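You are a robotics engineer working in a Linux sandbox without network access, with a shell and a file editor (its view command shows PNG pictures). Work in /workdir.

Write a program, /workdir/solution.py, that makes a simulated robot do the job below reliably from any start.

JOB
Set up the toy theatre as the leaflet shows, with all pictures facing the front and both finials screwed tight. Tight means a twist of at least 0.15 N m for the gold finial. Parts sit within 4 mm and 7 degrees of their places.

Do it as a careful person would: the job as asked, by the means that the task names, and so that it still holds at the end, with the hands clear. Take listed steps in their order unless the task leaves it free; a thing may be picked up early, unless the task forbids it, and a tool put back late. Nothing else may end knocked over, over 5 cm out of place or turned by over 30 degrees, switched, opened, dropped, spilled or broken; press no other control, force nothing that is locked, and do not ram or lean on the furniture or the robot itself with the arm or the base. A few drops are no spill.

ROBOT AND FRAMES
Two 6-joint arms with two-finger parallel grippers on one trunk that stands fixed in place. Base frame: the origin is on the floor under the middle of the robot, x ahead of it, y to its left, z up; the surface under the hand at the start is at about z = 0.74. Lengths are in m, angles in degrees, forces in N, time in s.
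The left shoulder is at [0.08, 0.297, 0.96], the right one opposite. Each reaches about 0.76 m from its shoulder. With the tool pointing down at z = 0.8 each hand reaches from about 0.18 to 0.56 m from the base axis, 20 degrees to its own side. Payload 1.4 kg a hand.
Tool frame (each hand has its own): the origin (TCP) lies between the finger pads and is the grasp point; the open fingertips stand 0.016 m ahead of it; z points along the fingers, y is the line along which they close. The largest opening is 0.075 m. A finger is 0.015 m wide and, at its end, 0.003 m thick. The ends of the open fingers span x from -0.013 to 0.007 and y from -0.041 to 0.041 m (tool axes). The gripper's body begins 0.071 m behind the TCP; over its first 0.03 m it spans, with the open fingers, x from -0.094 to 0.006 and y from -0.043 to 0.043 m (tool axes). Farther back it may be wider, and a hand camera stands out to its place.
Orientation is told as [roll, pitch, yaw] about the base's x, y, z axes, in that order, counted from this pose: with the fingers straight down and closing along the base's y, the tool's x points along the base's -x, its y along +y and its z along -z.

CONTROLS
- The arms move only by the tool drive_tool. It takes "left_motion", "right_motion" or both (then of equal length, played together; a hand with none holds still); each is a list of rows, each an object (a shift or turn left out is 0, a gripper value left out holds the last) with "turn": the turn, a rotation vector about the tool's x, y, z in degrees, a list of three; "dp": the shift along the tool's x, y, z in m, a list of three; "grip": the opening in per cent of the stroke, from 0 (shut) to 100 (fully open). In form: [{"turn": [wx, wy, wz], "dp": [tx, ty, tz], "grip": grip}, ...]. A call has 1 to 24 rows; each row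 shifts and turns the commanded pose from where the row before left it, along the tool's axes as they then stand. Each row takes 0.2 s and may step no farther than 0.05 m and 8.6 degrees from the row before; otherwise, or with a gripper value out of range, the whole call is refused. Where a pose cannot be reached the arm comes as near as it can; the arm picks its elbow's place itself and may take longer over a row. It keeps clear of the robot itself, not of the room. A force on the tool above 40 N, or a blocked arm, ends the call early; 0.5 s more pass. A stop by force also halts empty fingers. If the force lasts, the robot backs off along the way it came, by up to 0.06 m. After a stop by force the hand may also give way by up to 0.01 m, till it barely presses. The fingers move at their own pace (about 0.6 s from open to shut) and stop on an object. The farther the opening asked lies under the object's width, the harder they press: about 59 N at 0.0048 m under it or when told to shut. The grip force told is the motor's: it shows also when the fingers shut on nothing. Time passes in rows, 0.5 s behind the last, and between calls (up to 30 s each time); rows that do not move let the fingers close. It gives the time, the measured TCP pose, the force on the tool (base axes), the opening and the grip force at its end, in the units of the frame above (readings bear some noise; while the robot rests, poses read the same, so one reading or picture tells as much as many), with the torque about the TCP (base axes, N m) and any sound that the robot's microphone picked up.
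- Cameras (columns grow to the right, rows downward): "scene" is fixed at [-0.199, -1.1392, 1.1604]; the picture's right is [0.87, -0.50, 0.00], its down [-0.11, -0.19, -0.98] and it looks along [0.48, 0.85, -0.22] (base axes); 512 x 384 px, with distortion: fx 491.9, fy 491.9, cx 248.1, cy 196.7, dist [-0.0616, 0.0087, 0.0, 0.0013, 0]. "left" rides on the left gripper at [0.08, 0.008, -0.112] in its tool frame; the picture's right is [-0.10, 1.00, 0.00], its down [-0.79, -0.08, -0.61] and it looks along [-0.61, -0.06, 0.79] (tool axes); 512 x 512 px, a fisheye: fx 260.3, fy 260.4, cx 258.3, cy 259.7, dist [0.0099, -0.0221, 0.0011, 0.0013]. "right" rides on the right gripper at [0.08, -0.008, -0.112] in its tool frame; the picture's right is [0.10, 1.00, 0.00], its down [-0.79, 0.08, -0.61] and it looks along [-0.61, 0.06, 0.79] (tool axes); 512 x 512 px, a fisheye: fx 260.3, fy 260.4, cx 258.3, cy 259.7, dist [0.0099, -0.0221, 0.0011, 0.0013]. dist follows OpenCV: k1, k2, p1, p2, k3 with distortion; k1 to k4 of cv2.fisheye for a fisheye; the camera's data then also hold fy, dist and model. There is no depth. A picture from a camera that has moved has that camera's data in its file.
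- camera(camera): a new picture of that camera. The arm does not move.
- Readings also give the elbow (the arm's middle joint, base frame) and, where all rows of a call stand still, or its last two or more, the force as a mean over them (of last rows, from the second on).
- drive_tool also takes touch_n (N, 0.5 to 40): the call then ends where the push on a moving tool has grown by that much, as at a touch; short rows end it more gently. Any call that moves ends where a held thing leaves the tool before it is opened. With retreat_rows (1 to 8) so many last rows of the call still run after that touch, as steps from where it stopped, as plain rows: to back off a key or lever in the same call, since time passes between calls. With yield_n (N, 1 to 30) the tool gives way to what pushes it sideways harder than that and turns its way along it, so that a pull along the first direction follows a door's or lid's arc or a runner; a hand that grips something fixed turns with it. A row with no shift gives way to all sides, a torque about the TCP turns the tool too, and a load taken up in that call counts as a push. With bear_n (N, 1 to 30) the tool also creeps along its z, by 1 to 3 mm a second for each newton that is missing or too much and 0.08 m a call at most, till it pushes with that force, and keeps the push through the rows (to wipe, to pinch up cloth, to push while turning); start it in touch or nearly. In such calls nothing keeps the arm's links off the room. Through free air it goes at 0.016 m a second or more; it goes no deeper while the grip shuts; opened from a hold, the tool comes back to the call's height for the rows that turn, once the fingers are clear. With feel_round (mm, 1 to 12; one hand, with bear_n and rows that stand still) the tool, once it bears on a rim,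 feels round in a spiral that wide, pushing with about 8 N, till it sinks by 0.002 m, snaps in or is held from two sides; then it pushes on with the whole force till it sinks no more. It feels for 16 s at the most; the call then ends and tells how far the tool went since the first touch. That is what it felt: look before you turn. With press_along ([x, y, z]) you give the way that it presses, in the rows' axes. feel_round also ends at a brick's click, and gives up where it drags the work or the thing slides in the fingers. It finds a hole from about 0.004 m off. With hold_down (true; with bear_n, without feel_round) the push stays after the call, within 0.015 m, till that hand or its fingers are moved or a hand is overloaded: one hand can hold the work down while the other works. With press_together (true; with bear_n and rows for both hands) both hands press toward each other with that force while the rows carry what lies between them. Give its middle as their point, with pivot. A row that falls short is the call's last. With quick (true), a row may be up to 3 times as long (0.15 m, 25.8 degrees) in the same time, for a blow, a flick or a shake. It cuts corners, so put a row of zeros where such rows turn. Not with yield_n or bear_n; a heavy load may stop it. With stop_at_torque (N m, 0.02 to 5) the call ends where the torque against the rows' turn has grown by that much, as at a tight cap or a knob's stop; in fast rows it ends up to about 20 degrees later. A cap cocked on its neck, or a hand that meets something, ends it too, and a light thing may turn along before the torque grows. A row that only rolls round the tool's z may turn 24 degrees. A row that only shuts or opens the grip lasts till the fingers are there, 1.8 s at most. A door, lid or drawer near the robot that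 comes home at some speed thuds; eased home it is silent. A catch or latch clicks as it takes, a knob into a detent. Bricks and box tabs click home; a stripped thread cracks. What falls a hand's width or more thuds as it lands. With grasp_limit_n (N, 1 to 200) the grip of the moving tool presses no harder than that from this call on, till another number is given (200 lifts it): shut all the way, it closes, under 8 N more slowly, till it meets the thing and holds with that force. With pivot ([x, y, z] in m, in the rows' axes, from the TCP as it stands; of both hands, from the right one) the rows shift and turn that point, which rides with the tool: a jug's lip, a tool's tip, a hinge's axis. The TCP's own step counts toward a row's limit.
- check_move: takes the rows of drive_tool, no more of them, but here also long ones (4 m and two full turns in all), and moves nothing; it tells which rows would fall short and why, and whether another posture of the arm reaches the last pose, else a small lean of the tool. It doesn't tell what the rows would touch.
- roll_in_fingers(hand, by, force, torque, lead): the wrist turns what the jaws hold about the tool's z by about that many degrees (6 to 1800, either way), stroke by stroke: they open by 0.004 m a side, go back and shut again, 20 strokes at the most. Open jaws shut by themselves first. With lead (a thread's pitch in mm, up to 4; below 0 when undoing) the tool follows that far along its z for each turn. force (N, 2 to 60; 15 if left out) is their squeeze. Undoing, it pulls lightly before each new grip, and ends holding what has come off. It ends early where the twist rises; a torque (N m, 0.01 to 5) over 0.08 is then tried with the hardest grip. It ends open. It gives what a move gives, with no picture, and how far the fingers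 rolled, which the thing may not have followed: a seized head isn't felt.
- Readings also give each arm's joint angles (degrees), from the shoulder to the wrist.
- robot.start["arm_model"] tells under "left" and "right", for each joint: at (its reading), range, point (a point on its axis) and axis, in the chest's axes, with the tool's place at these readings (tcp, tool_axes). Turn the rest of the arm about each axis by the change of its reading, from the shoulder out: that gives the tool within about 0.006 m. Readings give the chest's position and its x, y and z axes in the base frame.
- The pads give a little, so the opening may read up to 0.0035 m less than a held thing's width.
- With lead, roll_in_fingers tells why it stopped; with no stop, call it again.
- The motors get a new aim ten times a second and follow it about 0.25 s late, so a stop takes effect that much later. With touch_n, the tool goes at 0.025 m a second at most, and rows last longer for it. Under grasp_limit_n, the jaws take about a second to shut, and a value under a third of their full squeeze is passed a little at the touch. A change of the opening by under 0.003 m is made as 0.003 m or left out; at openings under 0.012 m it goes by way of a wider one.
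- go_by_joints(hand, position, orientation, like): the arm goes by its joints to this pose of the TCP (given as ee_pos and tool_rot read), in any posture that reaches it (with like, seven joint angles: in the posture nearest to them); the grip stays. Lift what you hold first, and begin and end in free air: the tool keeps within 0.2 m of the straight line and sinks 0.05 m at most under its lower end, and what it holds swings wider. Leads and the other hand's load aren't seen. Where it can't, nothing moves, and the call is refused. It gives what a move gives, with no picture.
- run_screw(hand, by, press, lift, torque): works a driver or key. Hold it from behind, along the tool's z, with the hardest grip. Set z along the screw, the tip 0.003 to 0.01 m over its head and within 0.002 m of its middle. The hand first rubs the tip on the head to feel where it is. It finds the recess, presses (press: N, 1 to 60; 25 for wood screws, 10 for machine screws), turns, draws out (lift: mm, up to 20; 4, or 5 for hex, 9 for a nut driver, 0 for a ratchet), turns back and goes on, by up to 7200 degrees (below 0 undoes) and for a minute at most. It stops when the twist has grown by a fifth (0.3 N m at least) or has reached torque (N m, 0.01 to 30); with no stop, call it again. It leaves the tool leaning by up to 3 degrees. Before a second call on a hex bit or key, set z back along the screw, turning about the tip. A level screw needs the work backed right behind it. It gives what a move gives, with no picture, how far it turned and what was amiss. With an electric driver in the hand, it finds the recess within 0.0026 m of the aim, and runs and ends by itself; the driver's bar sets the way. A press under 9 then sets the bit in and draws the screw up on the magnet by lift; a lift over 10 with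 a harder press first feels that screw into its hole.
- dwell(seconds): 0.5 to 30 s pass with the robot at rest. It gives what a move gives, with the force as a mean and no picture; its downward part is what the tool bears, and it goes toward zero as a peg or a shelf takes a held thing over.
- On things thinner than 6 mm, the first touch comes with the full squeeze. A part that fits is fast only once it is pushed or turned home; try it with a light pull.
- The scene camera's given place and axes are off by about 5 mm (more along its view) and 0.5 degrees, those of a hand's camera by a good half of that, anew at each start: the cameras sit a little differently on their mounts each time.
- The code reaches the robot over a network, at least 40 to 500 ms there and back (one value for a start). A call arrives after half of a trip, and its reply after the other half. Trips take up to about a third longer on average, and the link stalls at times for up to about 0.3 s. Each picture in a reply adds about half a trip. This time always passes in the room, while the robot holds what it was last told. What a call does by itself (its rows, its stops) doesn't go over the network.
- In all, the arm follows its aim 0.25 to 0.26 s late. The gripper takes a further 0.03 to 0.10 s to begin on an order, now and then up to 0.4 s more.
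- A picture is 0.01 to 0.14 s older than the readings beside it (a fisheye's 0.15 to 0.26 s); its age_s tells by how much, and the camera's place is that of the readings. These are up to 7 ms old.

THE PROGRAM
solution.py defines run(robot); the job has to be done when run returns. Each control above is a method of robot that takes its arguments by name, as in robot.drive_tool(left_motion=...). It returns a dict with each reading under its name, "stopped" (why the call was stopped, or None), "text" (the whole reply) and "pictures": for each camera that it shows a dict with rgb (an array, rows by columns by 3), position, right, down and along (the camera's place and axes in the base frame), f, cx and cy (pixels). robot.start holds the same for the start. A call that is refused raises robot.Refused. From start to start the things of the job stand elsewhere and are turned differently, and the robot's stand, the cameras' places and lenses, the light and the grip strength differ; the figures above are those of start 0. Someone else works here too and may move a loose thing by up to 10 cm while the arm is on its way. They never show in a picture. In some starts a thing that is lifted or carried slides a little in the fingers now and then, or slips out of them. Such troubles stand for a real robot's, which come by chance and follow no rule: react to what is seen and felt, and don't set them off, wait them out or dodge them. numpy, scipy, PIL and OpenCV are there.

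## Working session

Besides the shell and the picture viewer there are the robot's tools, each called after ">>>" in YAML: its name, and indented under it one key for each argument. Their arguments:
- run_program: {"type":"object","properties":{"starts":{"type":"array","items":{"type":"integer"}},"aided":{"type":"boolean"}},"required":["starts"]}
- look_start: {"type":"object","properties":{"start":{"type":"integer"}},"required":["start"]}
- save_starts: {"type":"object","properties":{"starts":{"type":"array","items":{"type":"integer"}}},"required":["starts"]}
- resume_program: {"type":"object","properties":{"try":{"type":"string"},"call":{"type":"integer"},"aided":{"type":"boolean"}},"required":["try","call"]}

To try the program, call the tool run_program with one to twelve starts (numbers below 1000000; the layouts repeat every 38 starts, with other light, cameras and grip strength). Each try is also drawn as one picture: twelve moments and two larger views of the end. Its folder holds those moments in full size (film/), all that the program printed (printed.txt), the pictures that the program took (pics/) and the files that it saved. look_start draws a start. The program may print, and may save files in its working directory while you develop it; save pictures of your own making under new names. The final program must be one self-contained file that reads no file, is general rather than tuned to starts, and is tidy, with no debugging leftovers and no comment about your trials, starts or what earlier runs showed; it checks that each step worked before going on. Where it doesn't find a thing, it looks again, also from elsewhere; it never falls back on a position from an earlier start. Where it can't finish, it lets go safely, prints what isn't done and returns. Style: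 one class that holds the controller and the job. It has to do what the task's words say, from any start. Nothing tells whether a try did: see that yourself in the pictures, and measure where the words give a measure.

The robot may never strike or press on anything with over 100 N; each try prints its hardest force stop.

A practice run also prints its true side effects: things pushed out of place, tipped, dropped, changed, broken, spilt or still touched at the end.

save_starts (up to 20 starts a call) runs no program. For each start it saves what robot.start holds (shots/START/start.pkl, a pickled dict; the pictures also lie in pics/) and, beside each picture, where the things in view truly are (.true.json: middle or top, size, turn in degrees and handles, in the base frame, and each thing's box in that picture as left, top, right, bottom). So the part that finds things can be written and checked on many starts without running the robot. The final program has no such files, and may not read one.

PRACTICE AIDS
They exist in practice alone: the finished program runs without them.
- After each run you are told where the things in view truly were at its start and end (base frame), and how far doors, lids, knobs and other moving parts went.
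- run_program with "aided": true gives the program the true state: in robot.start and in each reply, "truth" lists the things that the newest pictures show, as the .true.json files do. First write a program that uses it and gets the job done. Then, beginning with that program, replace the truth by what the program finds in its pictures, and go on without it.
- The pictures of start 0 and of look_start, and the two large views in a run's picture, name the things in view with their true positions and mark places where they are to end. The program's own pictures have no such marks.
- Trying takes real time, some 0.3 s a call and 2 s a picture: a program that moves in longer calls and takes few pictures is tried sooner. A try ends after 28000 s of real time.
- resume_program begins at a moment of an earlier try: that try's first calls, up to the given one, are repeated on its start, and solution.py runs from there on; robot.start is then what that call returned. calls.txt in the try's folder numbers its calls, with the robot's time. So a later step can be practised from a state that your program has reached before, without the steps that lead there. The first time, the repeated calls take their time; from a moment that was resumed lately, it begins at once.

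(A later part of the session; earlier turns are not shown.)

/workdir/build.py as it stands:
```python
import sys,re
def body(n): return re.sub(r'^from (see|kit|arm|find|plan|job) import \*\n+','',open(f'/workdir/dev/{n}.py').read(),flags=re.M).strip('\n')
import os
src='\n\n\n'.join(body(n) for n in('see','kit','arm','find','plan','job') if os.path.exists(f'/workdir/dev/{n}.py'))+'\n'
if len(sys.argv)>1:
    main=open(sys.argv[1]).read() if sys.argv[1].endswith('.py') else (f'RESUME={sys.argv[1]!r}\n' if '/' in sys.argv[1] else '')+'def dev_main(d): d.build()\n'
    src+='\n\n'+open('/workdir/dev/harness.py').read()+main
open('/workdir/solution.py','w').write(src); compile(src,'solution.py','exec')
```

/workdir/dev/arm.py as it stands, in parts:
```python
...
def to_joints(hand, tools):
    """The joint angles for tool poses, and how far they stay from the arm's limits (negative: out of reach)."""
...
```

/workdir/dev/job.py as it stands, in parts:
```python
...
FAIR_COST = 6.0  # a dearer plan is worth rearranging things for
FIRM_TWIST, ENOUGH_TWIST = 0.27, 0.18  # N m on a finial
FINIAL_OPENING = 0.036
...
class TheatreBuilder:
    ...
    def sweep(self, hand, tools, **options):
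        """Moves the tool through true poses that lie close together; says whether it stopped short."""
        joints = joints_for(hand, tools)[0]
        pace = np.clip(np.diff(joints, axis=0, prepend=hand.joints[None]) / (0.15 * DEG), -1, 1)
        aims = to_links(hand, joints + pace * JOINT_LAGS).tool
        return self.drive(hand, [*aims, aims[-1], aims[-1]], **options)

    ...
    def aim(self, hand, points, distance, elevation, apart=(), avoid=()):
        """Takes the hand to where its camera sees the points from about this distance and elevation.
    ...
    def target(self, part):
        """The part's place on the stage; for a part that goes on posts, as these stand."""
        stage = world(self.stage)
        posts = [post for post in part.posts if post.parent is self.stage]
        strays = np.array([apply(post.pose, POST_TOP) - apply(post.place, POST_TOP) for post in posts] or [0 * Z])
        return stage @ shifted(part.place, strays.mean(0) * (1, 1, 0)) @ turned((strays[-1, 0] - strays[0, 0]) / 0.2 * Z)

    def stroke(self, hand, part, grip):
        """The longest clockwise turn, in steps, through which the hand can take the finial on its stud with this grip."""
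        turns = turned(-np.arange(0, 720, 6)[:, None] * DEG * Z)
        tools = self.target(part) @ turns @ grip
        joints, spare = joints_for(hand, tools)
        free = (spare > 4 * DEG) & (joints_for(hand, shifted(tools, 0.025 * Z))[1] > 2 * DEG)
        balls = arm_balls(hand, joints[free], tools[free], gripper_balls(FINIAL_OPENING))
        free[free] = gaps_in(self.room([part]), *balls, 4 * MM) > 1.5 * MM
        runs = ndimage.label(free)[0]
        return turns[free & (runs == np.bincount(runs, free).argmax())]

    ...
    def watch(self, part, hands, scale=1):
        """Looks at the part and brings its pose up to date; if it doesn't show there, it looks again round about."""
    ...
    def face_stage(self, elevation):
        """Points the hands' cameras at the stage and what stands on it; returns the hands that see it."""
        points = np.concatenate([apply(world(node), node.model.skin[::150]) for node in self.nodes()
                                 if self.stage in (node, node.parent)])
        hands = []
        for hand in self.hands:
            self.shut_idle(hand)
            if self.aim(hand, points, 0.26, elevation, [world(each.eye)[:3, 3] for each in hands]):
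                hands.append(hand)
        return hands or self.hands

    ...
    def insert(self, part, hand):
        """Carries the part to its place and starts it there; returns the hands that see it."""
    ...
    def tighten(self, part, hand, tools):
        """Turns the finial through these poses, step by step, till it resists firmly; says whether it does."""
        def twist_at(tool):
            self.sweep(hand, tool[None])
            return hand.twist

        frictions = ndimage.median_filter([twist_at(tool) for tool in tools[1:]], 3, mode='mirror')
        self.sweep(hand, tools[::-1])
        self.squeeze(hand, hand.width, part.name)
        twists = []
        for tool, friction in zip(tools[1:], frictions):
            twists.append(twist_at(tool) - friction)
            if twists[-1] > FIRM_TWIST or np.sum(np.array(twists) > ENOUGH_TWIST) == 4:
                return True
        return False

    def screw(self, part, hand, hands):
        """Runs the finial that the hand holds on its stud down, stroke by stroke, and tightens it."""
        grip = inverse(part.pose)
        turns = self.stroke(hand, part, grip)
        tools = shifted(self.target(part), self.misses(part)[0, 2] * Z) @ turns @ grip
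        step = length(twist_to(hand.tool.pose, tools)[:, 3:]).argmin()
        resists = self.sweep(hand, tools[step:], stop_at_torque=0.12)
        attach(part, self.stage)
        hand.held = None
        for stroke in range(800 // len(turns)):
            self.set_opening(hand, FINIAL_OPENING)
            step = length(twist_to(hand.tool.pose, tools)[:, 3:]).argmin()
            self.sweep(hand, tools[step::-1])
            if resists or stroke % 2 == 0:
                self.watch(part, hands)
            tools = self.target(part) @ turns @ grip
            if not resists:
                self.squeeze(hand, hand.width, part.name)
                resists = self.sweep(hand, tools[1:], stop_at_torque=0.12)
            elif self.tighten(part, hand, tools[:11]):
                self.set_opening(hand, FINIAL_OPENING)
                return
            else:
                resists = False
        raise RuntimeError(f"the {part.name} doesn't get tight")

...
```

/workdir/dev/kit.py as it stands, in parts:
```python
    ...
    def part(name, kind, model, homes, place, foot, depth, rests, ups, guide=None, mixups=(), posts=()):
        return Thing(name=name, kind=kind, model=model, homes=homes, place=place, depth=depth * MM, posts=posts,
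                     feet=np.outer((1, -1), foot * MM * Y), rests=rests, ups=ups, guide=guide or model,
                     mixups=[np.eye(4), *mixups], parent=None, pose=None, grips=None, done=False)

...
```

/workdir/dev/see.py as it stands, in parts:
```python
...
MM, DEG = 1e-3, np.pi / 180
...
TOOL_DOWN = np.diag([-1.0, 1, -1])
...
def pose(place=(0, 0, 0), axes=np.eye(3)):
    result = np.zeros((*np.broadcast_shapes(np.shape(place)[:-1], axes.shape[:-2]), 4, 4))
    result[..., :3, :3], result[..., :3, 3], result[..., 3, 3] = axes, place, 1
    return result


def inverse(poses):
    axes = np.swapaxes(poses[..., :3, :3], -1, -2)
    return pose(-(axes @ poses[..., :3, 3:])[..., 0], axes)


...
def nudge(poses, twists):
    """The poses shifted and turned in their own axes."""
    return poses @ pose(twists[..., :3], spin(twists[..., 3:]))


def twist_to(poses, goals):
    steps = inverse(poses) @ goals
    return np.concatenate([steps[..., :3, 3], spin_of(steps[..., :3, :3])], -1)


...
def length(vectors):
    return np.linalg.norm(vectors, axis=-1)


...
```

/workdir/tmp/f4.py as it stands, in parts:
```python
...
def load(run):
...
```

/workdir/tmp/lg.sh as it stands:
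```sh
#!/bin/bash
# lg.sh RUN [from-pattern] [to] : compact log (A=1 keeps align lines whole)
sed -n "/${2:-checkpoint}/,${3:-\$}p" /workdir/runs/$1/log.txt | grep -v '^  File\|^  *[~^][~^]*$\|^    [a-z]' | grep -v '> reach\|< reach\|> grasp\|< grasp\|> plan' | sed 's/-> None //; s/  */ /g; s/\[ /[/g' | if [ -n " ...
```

View /workdir/runs/030_start8/film.png

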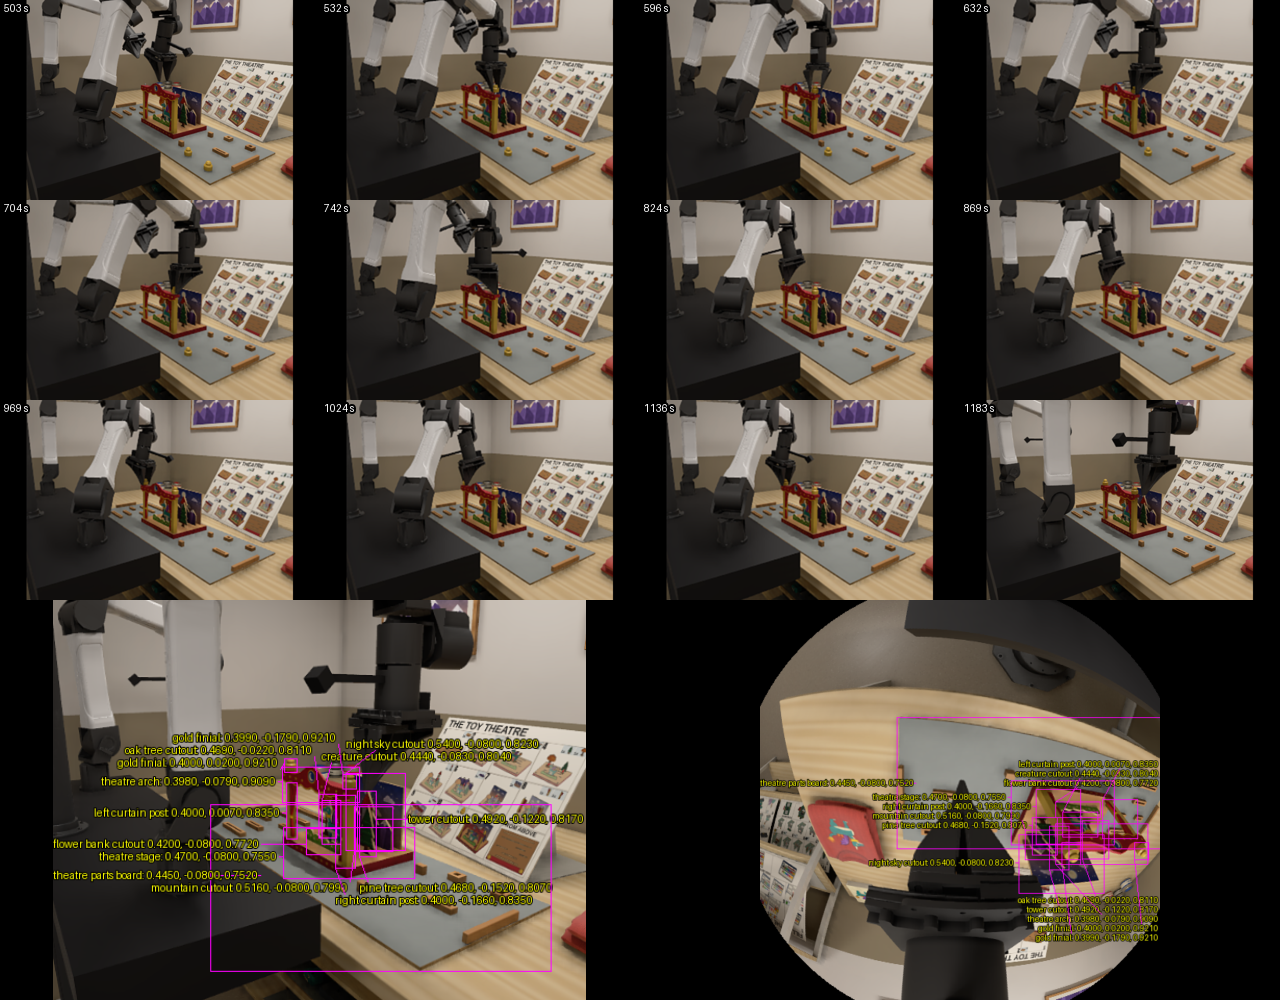

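```bash
cd /workdir && cat > tmp/ed.py <<'E'
def sub(path, old, new, n=1):
    path='/workdir/dev/'+path+'.py' if '.' not in path else path
    s=open(path).read(); assert s.count(old)==n,(path,old,s.count(old)); open(path,'w').write(s.replace(old,new))
def between(path, a, b, new):
    path='/workdir/dev/'+path+'.py'; s=open(path).read(); i=s.index(a); j=s.index(b,i); open(path,'w').write(s[:i]+new+s[j:])
E
PYTHONPATH=tmp python - <<'E'
from ed import *
sub('job','0.27, 0.18  # N m','0.27, 0.2  # N m')
sub('job','ENOUGH_TWIST) == 4','ENOUGH_TWIST) == 6')
sub('job','''            step = length(twist_to(hand.tool.pose, tools)[:, 3:]).argmin()
            self.sweep(hand, tools[step::-1])
            if resists or stroke % 2 == 0:
                self.watch(part, hands)
            tools = self.target(part) @ turns @ grip
''','''            tools = self.target(part) @ turns @ grip
            self.sweep(hand, tools[nearest(tools)::-1])
            if resists or stroke % 2 == 0:
                self.watch(part, hands)
''')
sub('job','''        step = length(twist_to(hand.tool.pose, tools)[:, 3:]).argmin()
        resists = self.sweep(hand, tools[step:], stop_at_torque=0.12)
''','''        resists = self.sweep(hand, tools[nearest(tools):], stop_at_torque=0.12)
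''')
sub('job','''        grip = inverse(part.pose)
        turns = self.stroke(hand, part, grip)
''','''        def nearest(poses):
            return length(twist_to(hand.tool.pose, poses)[:, 3:]).argmin()

        grip = inverse(part.pose)
        turns = self.stroke(hand, part, grip)
''')
sub('job','self.aim(hand, points, 0.26, elevation','self.aim(hand, points, 0.32, elevation')
E
python build.py dev
```

```text
(no output)
```

>>> run_program:
  starts: [50,75,67,74]

```text
start 50: the program ran to its end; ended at 2666 s after 1517 calls; force stops 1, the hardest at 76 N; side effects: right post on the floor; arch on the floor; left finial on the floor; picture: runs/031_start50/film.png
truly, at the start (base frame, m): flower bank cutout middle [0.383, 0.27, 0.765], turned -90.0 degrees; creature cutout middle [0.437, 0.269, 0.796], turned -90.0 degrees; oak tree cutout middle [0.493, 0.32, 0.804], turned -90.0 degrees; pine tree cutout middle [0.493, 0.22, 0.8], turned -90.0 degrees; tower cutout middle [0.49, -0.265, 0.81], turned -90.0 degrees; mountain cutout middle [0.551, 0.27, 0.791], turned -90.0 degrees; night sky cutout middle [0.609, 0.27, 0.815], turned -90.0 degrees; left curtain post middle [0.595, -0.223, 0.829], turned -90.0 degrees; right curtain post middle [0.5, -0.341, 0.767], turned 103.0 degrees; theatre arch middle [0.495, -0.15, 0.774], turned -180.0 degrees; gold finial middle [0.4, -0.215, 0.759], turned -90.0 degrees; gold finial middle [0.4, -0.295, 0.759], turned -90.0 degrees; theatre parts board middle [0.495, 0.02, 0.752], turned -90.0 degrees; theatre stage middle [0.52, 0.02, 0.755], turned -90.0 degrees; folded red t-shirt middle [0.65, -0.515, 0.771], turned -89.0 degrees; folded red t-shirt middle [0.66, -0.511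, 0.75], turned -91.0 degrees
truly, at the end (base frame, m): flower bank cutout middle [0.392, -0.001, 0.772], turned -66.0 degrees; creature cutout middle [0.416, 0.005, 0.804], turned -66.0 degrees; oak tree cutout middle [0.41, 0.07, 0.811], turned -66.0 degrees; pine tree cutout middle [0.465, -0.048, 0.807], turned -66.0 degrees; tower cutout middle [0.475, -0.011, 0.817], turned -66.0 degrees; mountain cutout middle [0.48, 0.037, 0.799], turned -66.0 degrees; night sky cutout middle [0.502, 0.047, 0.823], turned -66.0 degrees; left curtain post middle [0.339, 0.071, 0.834], turned -66.0 degrees; right curtain post middle [0.385, -0.245, 0.009], turned -176.0 degrees; theatre arch middle [0.472, -0.306, 0.045], turned -170.0 degrees; gold finial middle [0.399, -0.064, 0.775], turned 103.0 degrees; theatre stage middle [0.438, 0.019, 0.755], turned -66.0 degrees; theatre parts board middle [0.441, 0.004, 0.752], turned -82.0 degrees; folded red t-shirt middle [0.65, -0.515, 0.771], turned -89.0 degrees
setback: the flower bank doesn't go in
setback: the flower bank doesn't sit right
setback: the oak tree doesn't go in
setback: the oak tree doesn't go in
setback: the oak tree doesn't go in
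setback: the tower doesn't go in
setback: the mountain doesn't go in
setback: the mountain doesn't sit right
setback: the night sky isn't seen where it should be
setback: the right post doesn't sit right
setback: the arch doesn't go in
setback: the fingers missed the right finial
setback: the right hand finds no free way
setback: stopped in row 6 (right hand): the force on the tool passed its limit at 76 N (the readings are from after the stop); the commanded pose is now the measured one
setback: the right hand finds no free way
setback: the right finial isn't seen where it should be
giving up
Not done: right finial, left finial
real 5684s

start 75: the program ran to its end; ended at 2088 s after 1237 calls; force stops 0; side effects: none; picture: runs/031_start75/film.png
truly, at the start (base frame, m): flower bank cutout middle [0.333, 0.22, 0.765], turned -90.0 degrees; creature cutout middle [0.387, 0.219, 0.796], turned -90.0 degrees; oak tree cutout middle [0.443, 0.27, 0.804], turned -90.0 degrees; pine tree cutout middle [0.443, 0.17, 0.8], turned -90.0 degrees; tower cutout middle [0.44, -0.315, 0.81], turned -90.0 degrees; mountain cutout middle [0.501, 0.22, 0.791], turned -90.0 degrees; night sky cutout middle [0.559, 0.22, 0.815], turned -90.0 degrees; left curtain post middle [0.433, -0.081, 0.785], turned 117.0 degrees; right curtain post middle [0.586, -0.289, 0.759], turned 131.0 degrees; theatre arch middle [0.445, -0.2, 0.774], turned -180.0 degrees; gold finial middle [0.359, -0.275, 0.759], turned 26.0 degrees; gold finial middle [0.359, -0.363, 0.759], turned 119.0 degrees; folded red t-shirt middle [0.6, -0.564, 0.771], turned -89.0 degrees; theatre parts board middle [0.445, -0.03, 0.752], turned -90.0 degrees; folded red t-shirt middle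 [0.61, -0.56, 0.75], turned -91.0 degrees; theatre stage middle [0.47, -0.03, 0.755], turned -90.0 degrees
truly, at the end (base frame, m): flower bank cutout middle [0.42, -0.029, 0.772], turned -91.0 degrees; creature cutout middle [0.444, -0.033, 0.804], turned -90.0 degrees; oak tree cutout middle [0.468, 0.028, 0.811], turned -90.0 degrees; pine tree cutout middle [0.467, -0.102, 0.807], turned -90.0 degrees; tower cutout middle [0.491, -0.072, 0.817], turned -90.0 degrees; mountain cutout middle [0.516, -0.03, 0.799], turned -90.0 degrees; night sky cutout middle [0.54, -0.03, 0.823], turned -90.0 degrees; left curtain post middle [0.4, 0.058, 0.835], turned -93.0 degrees; right curtain post middle [0.399, -0.116, 0.835], turned -93.0 degrees; theatre arch middle [0.397, -0.029, 0.909], turned -90.0 degrees; gold finial middle [0.398, -0.129, 0.921], turned 54.0 degrees; gold finial middle [0.4, 0.07, 0.921], turned -85.0 degrees; folded red t-shirt middle [0.6, -0.564, 0.771], turned -89.0 degrees; theatre stage middle [0.47, -0.03, 0.755], turned -90.0 degrees; theatre parts board middle [0.445, -0.03, 0.752], turned -90.0 degrees; folded red t-shirt middle [0.61, -0.56, 0.75], turned -91.0 degrees
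setback: the oak tree doesn't go in
setback: the right post doesn't sit right
setback: the right finial doesn't go in
setback: the right finial doesn't go in
setback: the right hand finds no free way
setback: no hand can take the flower bank to its place
setback: no hand can take the flower bank to its place
The theatre is set up.
real 4177s

start 67: the program ran to its end; ended at 1338 s after 749 calls; force stops 0; side effects: none; picture: runs/031_start67/film.png
truly, at the start (base frame, m): flower bank cutout middle [0.283, 0.17, 0.765], turned -90.0 degrees; creature cutout middle [0.337, 0.169, 0.796], turned -90.0 degrees; oak tree cutout middle [0.393, 0.22, 0.804], turned -90.0 degrees; pine tree cutout middle [0.393, 0.12, 0.8], turned -90.0 degrees; tower cutout middle [0.39, -0.365, 0.81], turned -90.0 degrees; mountain cutout middle [0.451, 0.17, 0.791], turned -90.0 degrees; night sky cutout middle [0.509, 0.17, 0.815], turned -90.0 degrees; left curtain post middle [0.561, -0.046, 0.751], turned -13.0 degrees; right curtain post middle [0.484, -0.386, 0.758], turned -76.0 degrees; theatre arch middle [0.395, -0.25, 0.774], turned 180.0 degrees; gold finial middle [0.318, -0.293, 0.759], turned -120.0 degrees; gold finial middle [0.3, -0.395, 0.759], turned -90.0 degrees; theatre parts board middle [0.395, -0.08, 0.752], turned -90.0 degrees; theatre stage middle [0.42, -0.08, 0.755], turned -90.0 degrees
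truly, at the end (base frame, m): flower bank cutout middle [0.371, -0.081, 0.772], turned -90.0 degrees; creature cutout middle [0.395, -0.084, 0.804], turned -90.0 degrees; oak tree cutout middle [0.419, -0.023, 0.811], turned -90.0 degrees; pine tree cutout middle [0.419, -0.153, 0.807], turned -90.0 degrees; tower cutout middle [0.443, -0.123, 0.817], turned -90.0 degrees; mountain cutout middle [0.467, -0.081, 0.799], turned -90.0 degrees; night sky cutout middle [0.491, -0.081, 0.823], turned -90.0 degrees; left curtain post middle [0.35, 0.006, 0.834], turned -91.0 degrees; right curtain post middle [0.351, -0.168, 0.834], turned -93.0 degrees; theatre arch middle [0.348, -0.081, 0.908], turned -90.0 degrees; gold finial middle [0.293, 0.106, 0.758], turned -98.0 degrees; gold finial middle [0.351, -0.181, 0.921], turned 8.0 degrees; theatre stage middle [0.421, -0.081, 0.755], turned -90.0 degrees; theatre parts board middle [0.395, -0.08, 0.752], turned -90.0 degrees; folded red t-shirt middle [0.55, -0.615, 0.771], turned -89.0 degrees; folded red t-shirt middle [0.56, -0.611, 0.75], turned -91.0 degrees
setback: the mountain doesn't sit right
setback: the fingers missed the left post
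setback: the left finial isn't seen where it should be
setback: the fingers missed the left finial
setback: no hand can take the left finial to its place
setback: no hand can take the left finial to its place
setback: no hand can take the left finial to its place
giving up
Not done: left finial
real 2534s

start 74: the program ran to its end; ended at 973 s after 501 calls; force stops 0; side effects: none; picture: runs/031_start74/film.png
truly, at the start (base frame, m): flower bank cutout middle [0.433, 0.27, 0.765], turned -90.0 degrees; creature cutout middle [0.487, 0.269, 0.796], turned -90.0 degrees; oak tree cutout middle [0.543, 0.32, 0.804], turned -90.0 degrees; pine tree cutout middle [0.543, 0.22, 0.8], turned -90.0 degrees; tower cutout middle [0.54, -0.265, 0.81], turned -90.0 degrees; mountain cutout middle [0.601, 0.27, 0.791], turned -90.0 degrees; night sky cutout middle [0.659, 0.27, 0.815], turned -90.0 degrees; left curtain post middle [0.645, -0.223, 0.829], turned -90.0 degrees; right curtain post middle [0.372, -0.353, 0.751], turned 170.0 degrees; theatre arch middle [0.414, 0.027, 0.761], turned -82.0 degrees; gold finial middle [0.45, -0.215, 0.759], turned -90.0 degrees; gold finial middle [0.45, -0.295, 0.759], turned -90.0 degrees; theatre parts board middle [0.545, 0.02, 0.752], turned -90.0 degrees; theatre stage middle [0.57, 0.02, 0.755], turned -90.0 degrees
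truly, at the end (base frame, m): flower bank cutout middle [0.407, 0.017, 0.772], turned -89.0 degrees; creature cutout middle [0.431, 0.015, 0.804], turned -89.0 degrees; oak tree cutout middle [0.454, 0.076, 0.811], turned -89.0 degrees; pine tree cutout middle [0.456, -0.054, 0.807], turned -89.0 degrees; tower cutout middle [0.48, -0.023, 0.817], turned -89.0 degrees; mountain cutout middle [0.503, 0.019, 0.799], turned -89.0 degrees; night sky cutout middle [0.527, 0.019, 0.823], turned -89.0 degrees; left curtain post middle [0.386, 0.104, 0.834], turned -91.0 degrees; right curtain post middle [0.388, -0.069, 0.834], turned -88.0 degrees; theatre arch middle [0.301, 0.023, 0.761], turned -81.0 degrees; gold finial middle [0.34, -0.218, 0.759], turned -89.0 degrees; gold finial middle [0.341, -0.298, 0.759], turned -89.0 degrees; theatre parts board middle [0.432, 0.018, 0.752], turned -89.0 degrees; theatre stage middle [0.457, 0.018, 0.755], turned -89.0 degrees
setback: no hand can take the arch to its place
setback: no hand can take the arch to its place
setback: no hand can take the arch to its place
setback: no hand can take the arch to its place
setback: no hand can take the arch to its place
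giving up
Not done: arch, right finial, left finial
real 1770s
```

```bash
cd /workdir; W=150 tmp/lg.sh 031_start50 | grep -v 'set_opening\|> aim\|< aim\|stand_by' | head -110
```

```text
== checkpoint 8 step t=20.4
#8 > clear_stage
 #8 plan arch 0.8 r24 1s
#8 < clear_stage 0.7s 
== checkpoint 8 flower bank t=20.4
#8 > install flower bank
 #8 plan flower bank 1.7 l4 1s
 #8 > take flower bank thing
 #10 < travel left [382. 248.7 818.4] -> True 2.1s F[0.8 -0.7 0.6] w18.0 err[1.9 0.7 0.2 0. -0.7 -0.1]
 seen 0.87 col 0.61
 #12 < move left [381.6 245.6 798.7] 1.6s F[0.1 0.4 0.6] w18.0 err[0. 1.3 -1.6 0.3 0.1 0.2]
 seen 0.83 col 0.61
 #14 < move left [381.8 242.5 779. ] 1.5s F[-0.3 0.4 0.1] w18.0 err[-1.4 0.2 -1.5 0. 0.2 0.1]
 seen 0.86 col 0.54
 #16 < move left [381.8 242.6 779.1] 1.2s F[1.9 1.1 0.1] w18.0 err[-0.3 -0.9 0.6 0. -0.2 -0. ]
 #17 < take 32.7s 
 #18 < move left [381.8 241.5 810.4] 5.0s F[-0.9 -0.3 -1. ] w3.2 err[-0.5 0.5 -0.2 0.1 0.1 0. ]
 #18 > insert flower bank left
 #18 > park right
 #19 < travel right [270. -360. 970.] -> True 6.4s F[2.7 -0.2 1.7] w0.0 err[3.2 -0.1 1.3 -0.4 -0.1 0.1]
 #19 < park -> True 6.4s 
 #20 < travel left [465. -9.7 828.2] -> True 7.1s F[-2.9 2.4 -1. ] w3.2 err[0.3 1.7 0.4 -0.3 -0.4 -0.2]
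 seen 0.83 col 0.69 miss [0.3 3.4 39.6 0.6 3.4 39.6] tilt [0. -0.4 0.2]
 #22 < travel right [351.9 20.6 854.4] -> True 9.5s F[1.8 -0.2 1.7] w0.0 err[2.8 0.4 5.2 0.2 0. -0.5]
 seen 0.84 col 0.52 miss [0.4 3.3 40.5 0.6 3.3 40.6] tilt [-0.1 -0.4 0.2]
 #24 > peck flower bank left [left,right]
 #25 < move left [464.5 -10.3 804. ] 0.004 5.2s F[0.8 -1. 0.6] w3.2 err[2.7 -2.9 2.5 -0.5 -0.4 0.1]
 seen 0.88 col 0.51 miss [3. -2.5 18.6 3.3 -2.5 18.9] tilt [-0.2 -0.5 0.2]
 #28 < move left [464.7 -10. 794. ] 0.002 5.0s F[0.8 -0.8 1.2] w3.2 err[2.8 -2.9 3.8 -0.5 -0.3 -0.1]
 seen 0.86 col 0.47 miss [2.9 -4. 10.3 2.5 -3.9 11. ] tilt [-0.5 -0.2 -0.3]
 #31 < move left [464.7 -9.7 804.1] 0.004 6.0s F[0.2 0.4 -0.3] w3.2 err[-0.6 -0.8 -0.6 0.2 0.2 -0. ]
 #32 < move left [463.8 -8.7 793.6] 0.002 4.7s F[1.2 -0.6 0.7] w3.2 err[3.9 -2.9 4.9 -0.6 -0.8 0.1]
 seen 0.86 col 0.48 miss [2.7 -2.5 10.3 2.7 -2.5 10.9] tilt [-0.4 -0.7 -0. ]
 #35 < move left [464.6 -9.7 804.2] 0.004 5.0s F[-0.6 0.3 -0.6] w3.2 err[1.7 -1.3 2.6 -0.4 -0.4 -0.1]
 #36 < move left [462.8 -7.9 793.7] 0.002 6.3s F[-0.9 0.8 0.8] w3.2 err[2.4 -1.5 3.2 -0.5 -0.4 -0.1]
 seen 0.85 col 0.46 miss [0.7 -0.1 9.3 0.6 -0.1 10. ] tilt [-0.5 -0.3 -0. ]
 #39 < move left [464.4 -9.9 804.1] 0.004 5.3s F[-1.9 1.4 0.2] w3.2 err[1.5 -1.6 1.3 -0.3 -0.5 -0.1]
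 #40 < move left [463. -7.9 793.6] 0.002 4.1s F[0.4 -0.3 1.7] w3.2 err[3.4 -2.7 4. -0.4 -0.5 0. ]
 seen 0.88 col 0.47 miss [2.6 -0.5 10.3 2.5 -0.5 10.7] tilt [-0.2 -0.7 -0. ]
 #43 < move left [464.6 -9.6 804. ] 0.004 5.8s F[-1.2 0.8 0.2] w3.2 err[3.4 -2. 6.8 -0.6 -0.4 0.1]
 seen 0.85 col 0.49 miss [3.6 -2.2 22.7 3.9 -2.2 23.3] tilt [-0.4 -0.7 0.2]
 #46 < move left [461.4 -8.2 793.5] 0.002 4.5s F[-2.1 1.5 -0.2] w3.2 err[2.8 -3.4 4.6 -0.6 -0.4 -0.1]
 seen 0.85 col 0.47 miss [0.3 -1.3 10.7 0.1 -1.3 11.7] tilt [-0.7 -0.1 -0.1]
 #49 < move left [464.6 -10. 803.9] 0.004 3.3s F[-1.4 2.1 -0.2] w3.2 err[3. -3.3 5.1 -0.7 -0.6 0.1]
 #50 < move left [463. -8.6 793.4] 0.002 5.2s F[0.4 -0.6 1.2] w3.2 err[3.9 -2.7 4.3 -0.5 -0.8 -0.1]
 seen 0.88 col 0.46 miss [3. -1.3 10.1 3. -1.3 10.7] tilt [-0.4 -0.8 -0. ]
 #53 < move left [464.4 -10.1 804.1] 0.004 5.5s F[-0.1 0.6 -1.8] w3.2 err[1.6 -1.7 1.2 -0.4 -0.4 -0.1]
 #54 < move left [461.3 -7. 793.6] 0.002 3.4s F[0.7 -1.1 -0.7] w3.2 err[3.9 -2.5 4.5 -0.3 -0.4 0. ]
 seen 0.87 col 0.47 miss [0.6 0. 10.5 0.5 0. 10.7] tilt [-0.1 -0.4 -0.1]
 #57 < move left [464.3 -10.1 803.9] 0.004 3.7s F[-0.6 0.9 -0.5] w3.2 err[0.7 -1.5 2.3 -0.4 -0.3 0.1]
 #58 < move left [461. -9.1 793.4] 0.002 5.8s F[2.1 -2.4 1.7] w3.2 err[3.9 -2.3 4.1 -0.4 -0.8 -0.1]
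 seen 0.87 col 0.47 miss [1.5 -0.7 10.3 1.7 -0.7 10.8] tilt [-0.4 -1. 0.1]
 #61 < move left [464.4 -10.1 803.9] 0.004 5.5s F[-4.1 2.4 -0.9] w3.2 err[2.4 -3. 2.1 -0.5 -0.3 -0.1]
 seen 0.87 col 0.48 miss [2.8 -3.3 18.8 2.6 -3.3 19. ] tilt [-0.2 -0.5 -0.2]
 #64 < move left [462.4 -8.1 793.6] 0.002 4.2s F[1.6 -0.9 -0.4] w3.2 err[3.2 -3.5 4.7 -0.5 -0.5 -0.1]
 seen 0.86 col 0.48 miss [1.2 -2.4 10.2 0.8 -2.4 11. ] tilt [-0.6 -0.3 -0.3]
 #67 < move left [464.4 -10. 804. ] 0.004 3.7s F[-2.3 1. -0.2] w3.2 err[2.4 -1.7 2.9 -0.4 -0.5 0.1]
 #68 < move left [460.7 -7.2 793.5] 0.002 3.6s F[2.9 -1.8 -0.4] w3.2 err[3.1 -2.7 4.1 -0.5 -0.5 0. ]
 seen 0.86 col 0.48 miss [-0.8 -0.2 9.5 -0.8 -0.2 10.1] tilt [-0.4 -0.3 0. ]
 #71 < move left [464.4 -10.1 803.9] 0.004 2.8s F[-2.4 1. -0.6] w3.2 err[2.9 -1.9 4.1 -0.4 -0.6 0. ]
 #72 < move left [462.9 -9.4 793.4] 0.002 4.3s F[1.6 -0.8 0.5] w3.2 err[3.4 -2.7 3.8 -0.3 -0.4 -0. ]
 seen 0.89 col 0.49 miss [2.6 -1.6 10.4 2.6 -1.6 10.7] tilt [-0.2 -0.6 -0. ]
 #75 < move left [464.5 -10.3 804. ] 0.004 6.2s F[-0.4 1.1 -1. ] w3.2 err[1.8 -2.5 3.8 -0.3 -0.3 -0.2]
 #76 < move left [462.3 -6.9 793.5] 0.002 4.8s F[1.3 -0.9 -0.3] w3.2 err[3. -2.9 3.7 -0.5 -0.5 -0. ]
 seen 0.85 col 0.47 miss [0.5 -0.2 9.3 0.5 -0.2 9.9] tilt [-0.4 -0.3 -0. ]
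 #79 < move left [464.4 -10.4 804. ] 0.004 4.1s F[-0.4 0.2 -1.5] w3.2 err[3.3 -2.1 4.5 -0.5 -0.6 -0. ]
 seen 0.84 col 0.49 miss [3.8 -2.4 21. 3.9 -2.4 21.7] tilt [-0.5 -1. 0. ]
 #82 < move left [460.7 -8.9 793.6] 0.002 5.5s F[1.7 -1. 1. ] w3.2 err[4.3 -3.2 4.2 -0.5 -0.9 -0.1]
 seen 0.88 col 0.47 miss [1.9 -1.3 10.3 1.8 -1.3 11.1] tilt [-0.5 -0.8 -0. ]
 #85 < move left [464.5 -10.2 804. ] 0.004 4.6s F[-1.4 1.5 -0.1] w3.2 err[2.1 -2.5 2.7 -0.3 -0.3 0.1]
 #86 < move left [463.6 -8.6 793.5] 0.002 4.7s F[5.1 -4.3 0.8] w3.2 err[2. -3.4 4.4 -0.5 -0.5 -0.1]
 seen 0.87 col 0.47 miss [1.6 -1.2 10.4 1.6 -1.2 10.9] tilt [-0.4 -0.5 0. ]
 #89 < move left [464.5 -10.3 803.9] 0.004 5.7s F[-0.4 -0.1 -0.7] w3.2 err[1.5 -0.4 2. -0.3 -0.1 -0. ]
 #90 < move left [461.4 -6.7 793.4] 0.002 4.3s F[0.7 -0.3 -0.6] w3.2 err[3. -3.4 3.5 -0.4 -0.4 -0.1]
 seen 0.86 col 0.48 miss [-0.2 -0.2 9.4 -0.5 -0.2 9.9] tilt [-0.4 -0.1 -0.2]
 #93 < move left [464.6 -10.4 804. ] 0.004 4.3s F[1.1 -0.3 -0.6] w3.2 err[3.7 -3.3 7.5 -0.8 -0.8 0.1]
 #94 < move left [462.3 -9.8 793.5] 0.002 6.1s F[3.3 -1.7 1. ] w3.2 err[3.4 -2.6 4.3 -0.3 -0.8 0.1]
 seen 0.88 col 0.47 miss [2.6 -1.4 10.4 2.7 -1.4 10.8] tilt [-0.2 -1.1 0.1]
#96 !! peck: the flower bank doesn't go in
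== checkpoint 96 RECOVER t=173.1
#98 < move right [327.8 3.9 879.8] 6.9s F[0.7 0. -0.3] w9.9 err[1. -0.2 0.6 0.4 -0.2 -0.1]
#99 < move left [466.5 -11.5 827.2] 5.4s F[4.4 -2.1 -0.6] w3.2 err[2.1 -1.9 5. -0.6 -0.5 0.1]
#99 > search [left post,right post,arch,right finial] [[0.5 0. 0.8]]
 #99 > scan [-157.8,62.23] [-111.6,108.4] []
 #101 < travel right [321.8 -73. 997.5] -> True 10.4s F[-0.1 0.8 -2. ] w0.0 err[0.2 1.8 -3.5 -0.3 -0. 0.4]
 #102 < scan -> [thing] 15.0s 
 #102 > scan [-190,60] [-420,-160] [thing]
 #103 < travel right [484. -217.2 902.1] -> True 7.8s F[-4.6 -0.6 -1.7] w0.0 err[-1.4 0.2 2.3 -0.3 -0.3 0.1]
 #104 < scan -> [thing] 10.0s 
 #104 > scan [-20,190] [-420,-160] [thing,thing]
 #106 < travel right [566.6 -294.7 932.5] -> True 14.5s F[-1.8 -0.8 -0.5] w0.0 err[-2.1 -0.2 -3.3 -0.4 0.6 -0.2]
 #107 < scan -> [thing] 16.2s 
 #107 > scan [-200,150] [-200,100] [thing,thing,thing]
 #108 < travel right [428.1 -153.7 984.1] -> True 6.7s F[-2.2 -0.9 -1. ] w0.0 err[2.9 -4.6 -0.6 -0.2 -0.4 -0.1]
 #109 < scan -> [thing] 9.0s 
 #109 locate 4 views 50s left post [75.3 -243.1 65.6] right post [-20.3 -359.5 4.5] arch [-25.1 -170.5 10.9] right finial [-120.4 -314.7 -2.9] left fi
#109 < search 100.5s 
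#109 > install flower bank
 #109 plan flower bank 0.8 l4 1s
 #109 > insert flower bank left
 #110 < travel left [464.9 -10.2 826.9] -> True 53.2s F[-0.5 0.3 0.5] w3.2 err[4.1 -3. 6.6 -0.7 -1.3 -0. ]
 seen 0.81 col 0.72
 #112 < travel right [346.4 -26.8 874.5] -> True 9.7s F[-1.7 -1.8 0.4] w0.0 err[-0.5 0. 4.1 0.3 0.1 -0.3]
 seen 0.84 col 0.56
 #115 < move left [464.8 -10.3 810.8] 4.1s F[0.2 -0.1 1.2] w3.2 err[2.1 -2.4 2. -0.2 -0.7 -0. ]
 seen 0.83 col 0.56 miss [2.5 -2.5 25.1 2.5 -2.5 25.4] tilt [-0.2 -0.9 -0. ]
 #117 > peck flower bank left [left,right]
 #118 < move left [464.7 -10.1 804.4] 0.004 3.3s F[-2.1 1.7 -0.5] w3.2 err[1.7 -2.8 1.9 -0.5 -0.5 -0. ]
 seen 0.82 col 0.56 miss [1.9 -3.7 18.4 1.7 -3.7 18.9] tilt [-0.3 -0.6 -0.1]
 #121 < move left [464.6 -9.9 793.9] 0.002 5.9s F[-0.3 0.3 1.7] w3.2 err[2.6 -3.2 3.6 -0.4 -0.6 0. ]
```

View /workdir/runs/031_start50/film.png

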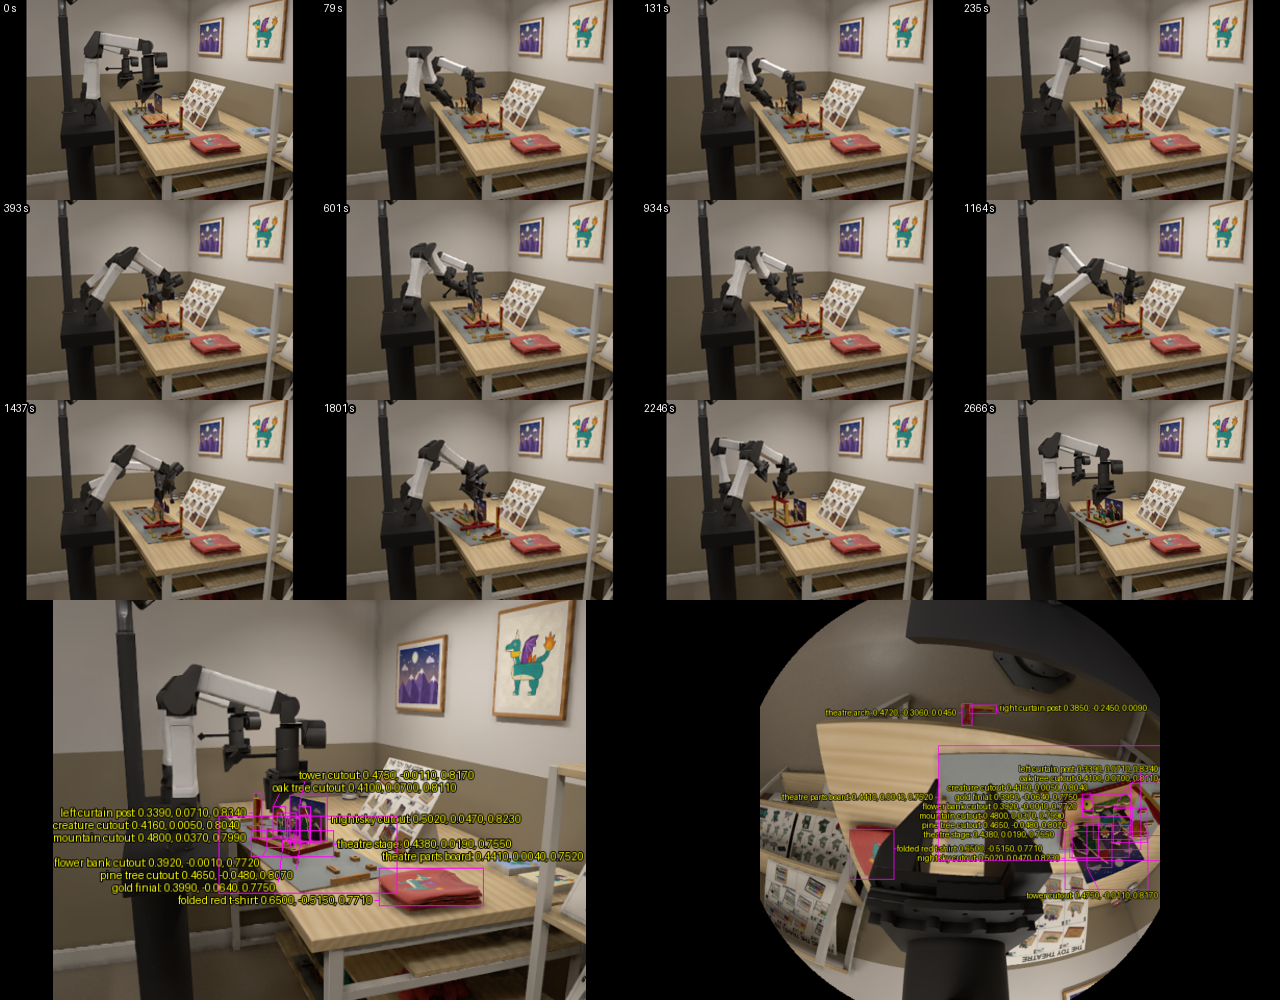

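```bash
cd /workdir && cat > tmp/lag.py <<'E'
import sys,pickle; sys.path.insert(0,'/workdir/dev')
from job import *
np.set_printoptions(precision=2,suppress=True,linewidth=200)
def moves(run):
    """per drive call: hand, n, aims (joints per row), joints before, joints after, reply"""
    L,C=pickle.load(open(f'/workdir/runs/{run}/record.pkl','rb')); out=[]; aim={}; prev={}
    H={n:Thing(shoulder=np.array([0.06,0.3*s,0.96])) for n,s in(('left',1),('right',-1))}
    def rd(r,n): return pose(r[n+'_ee_pos'],Rotation.from_euler('xyz',r[n+'_tool_rot'],degrees=True).as_matrix()@TOOL_DOWN)
    first=next(c[3] for c in C if c[1]!='camera')
    for l in L[:2]: aim[l['hand']]=l['read']
    for n,name,kw,r in C:
        if name!='drive_tool': continue
        for h in H:
            rows=kw.get(h+'_motion'); now=to_joints(H[h],rd(r,h))[0]
            if h not in aim: aim[h]=rd(r,h)
            if rows and 'dp' in rows[0]:
                A=[aim[h]]
                for w in rows: A.append(nudge(A[-1],np.r_[w['dp'],np.array(w['turn'])*DEG]))
                aim[h]=A[-1]
                if r['stopped']: aim[h]=rd(r,h)
                elif h in prev: out.append(Thing(hand=h,n=n,aims=to_joints(H[h],np.array(A))[0]/DEG,before=prev[h]/DEG,after=now/DEG,r=r,A=A,read=rd(r,h)))
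            prev[h]=now
    return out
if __name__=='__main__':
  for run in sys.argv[1:]:
    M=moves(run)
    for h in('left','right'):
        m=[x for x in M if x.hand==h and length(x.aims[-1]-x.aims[-2])<0.05]
        lag=np.array([x.aims[-1]-x.after for x in m]); d=np.array([x.after-x.before for x in m]); 
        s=f'{run} {h[0]} n={len(m)}'
        for j in range(6):
            up=lag[d[:,j]>0.4,j]; dn=lag[d[:,j]<-0.4,j]
            s+=f' | {np.median(up):.2f}({1.48*np.median(abs(up-np.median(up))):.2f}) {np.median(dn):.2f}({1.48*np.median(abs(dn-np.median(dn))):.2f})'
        print(s)
E
python tmp/lag.py 031_start50 031_start75 031_start67 031_start74 019_start8 019_start23 019_start11
```

```text
031_start50 l n=337 | 0.17(0.06) -0.13(0.11) | 0.35(0.31) -0.33(0.27) | 0.39(0.49) -0.38(0.54) | 0.24(0.42) -0.42(0.40) | 0.07(0.18) -0.28(0.23) | 0.12(0.24) -0.11(0.17)
031_start50 r n=186 | 0.19(0.15) -0.13(0.08) | 0.40(0.28) -0.40(0.42) | 0.57(0.50) -0.29(0.53) | 0.26(0.44) -0.45(0.41) | 0.02(0.23) -0.18(0.23) | 0.12(0.23) -0.17(0.20)
031_start75 l n=165 | 0.10(0.12) -0.17(0.15) | 0.32(0.23) -0.50(0.24) | 0.43(0.51) -0.28(0.57) | 0.20(0.39) -0.49(0.40) | 0.19(0.13) -0.17(0.10) | 0.00(0.12) -0.14(0.21)
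031_start75 r n=263 | 0.10(0.08) -0.13(0.12) | 0.52(0.22) -0.31(0.28) | 0.18(0.43) -0.44(0.44) | 0.41(0.43) -0.33(0.29) | 0.19(0.15) -0.38(0.26) | 0.21(0.19) -0.63(0.21)
031_start67 l n=74 | 0.16(0.19) -0.11(0.10) | 0.40(0.25) -0.48(0.29) | 0.27(0.44) -0.25(0.50) | 0.13(0.46) -0.53(0.51) | 0.15(0.47) -0.24(0.23) | 0.13(0.22) -0.25(0.22)
031_start67 r n=147 | 0.07(0.18) -0.05(0.14) | 0.37(0.26) -0.38(0.20) | 0.20(0.30) -0.36(0.25) | 0.24(0.27) -0.20(0.38) | -0.02(0.38) -0.10(0.50) | 0.13(0.15) -0.26(0.23)
031_start74 l n=94 | 0.13(0.17) -0.14(0.10) | 0.22(0.29) -0.43(0.41) | 0.50(0.50) -0.11(0.46) | 0.05(0.32) -0.44(0.49) | 0.37(0.40) -0.09(0.32) | 0.24(0.33) -0.21(0.24)
031_start74 r n=45 | 0.19(0.04) -0.12(0.04) | 0.27(0.26) -0.19(0.28) | 0.55(0.63) -0.27(0.32) | 0.07(0.45) -0.25(0.80) | 0.29(0.09) -0.27(0.15) | 0.13(0.19) -0.39(0.51)
019_start8 l n=53 | 0.18(0.07) -0.17(0.08) | 0.32(0.17) -0.60(0.15) | 0.28(0.41) -0.10(0.23) | 0.12(0.28) -0.49(0.35) | 0.22(0.04) -0.24(0.15) | 0.12(0.12) -0.27(0.21)
019_start8 r n=30 | 0.11(0.08) -0.11(0.10) | 0.37(0.14) -0.45(0.18) | 0.22(0.20) -0.20(0.21) | 0.08(0.17) -0.36(0.45) | 0.07(0.05) -0.15(0.00) | 0.24(0.15) -0.23(0.19)
019_start23 l n=49 | 0.09(0.07) -0.18(0.07) | 0.40(0.14) -0.52(0.24) | 0.31(0.33) -0.19(0.25) | 0.14(0.27) -0.32(0.42) | 0.25(0.33) -0.40(0.23) | 0.29(0.11) -0.29(0.22)
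019_start23 r n=27 | 0.18(0.07) -0.13(0.06) | 0.41(0.17) -0.54(0.03) | 0.18(0.31) -0.16(0.06) | 0.01(0.13) -0.31(0.33) | 0.34(0.08) -0.29(0.14) | 0.11(0.12) -0.26(0.17)
019_start11 l n=69 | 0.27(0.09) -0.10(0.00) | 0.50(0.23) -0.49(0.19) | 0.25(0.41) -0.06(0.19) | -0.02(0.28) -0.42(0.52) | 0.26(0.11) -0.23(0.09) | 0.06(0.03) -0.10(0.15)
019_start11 r n=18 | 0.18(0.02) -0.13(0.13) | 0.22(0.27) -0.34(0.22) | 0.26(0.29) -0.13(0.27) | 0.03(0.20) -0.22(0.34) | 0.46(0.24) -0.33(0.16) | 0.00(0.20) -0.11(0.17)
```

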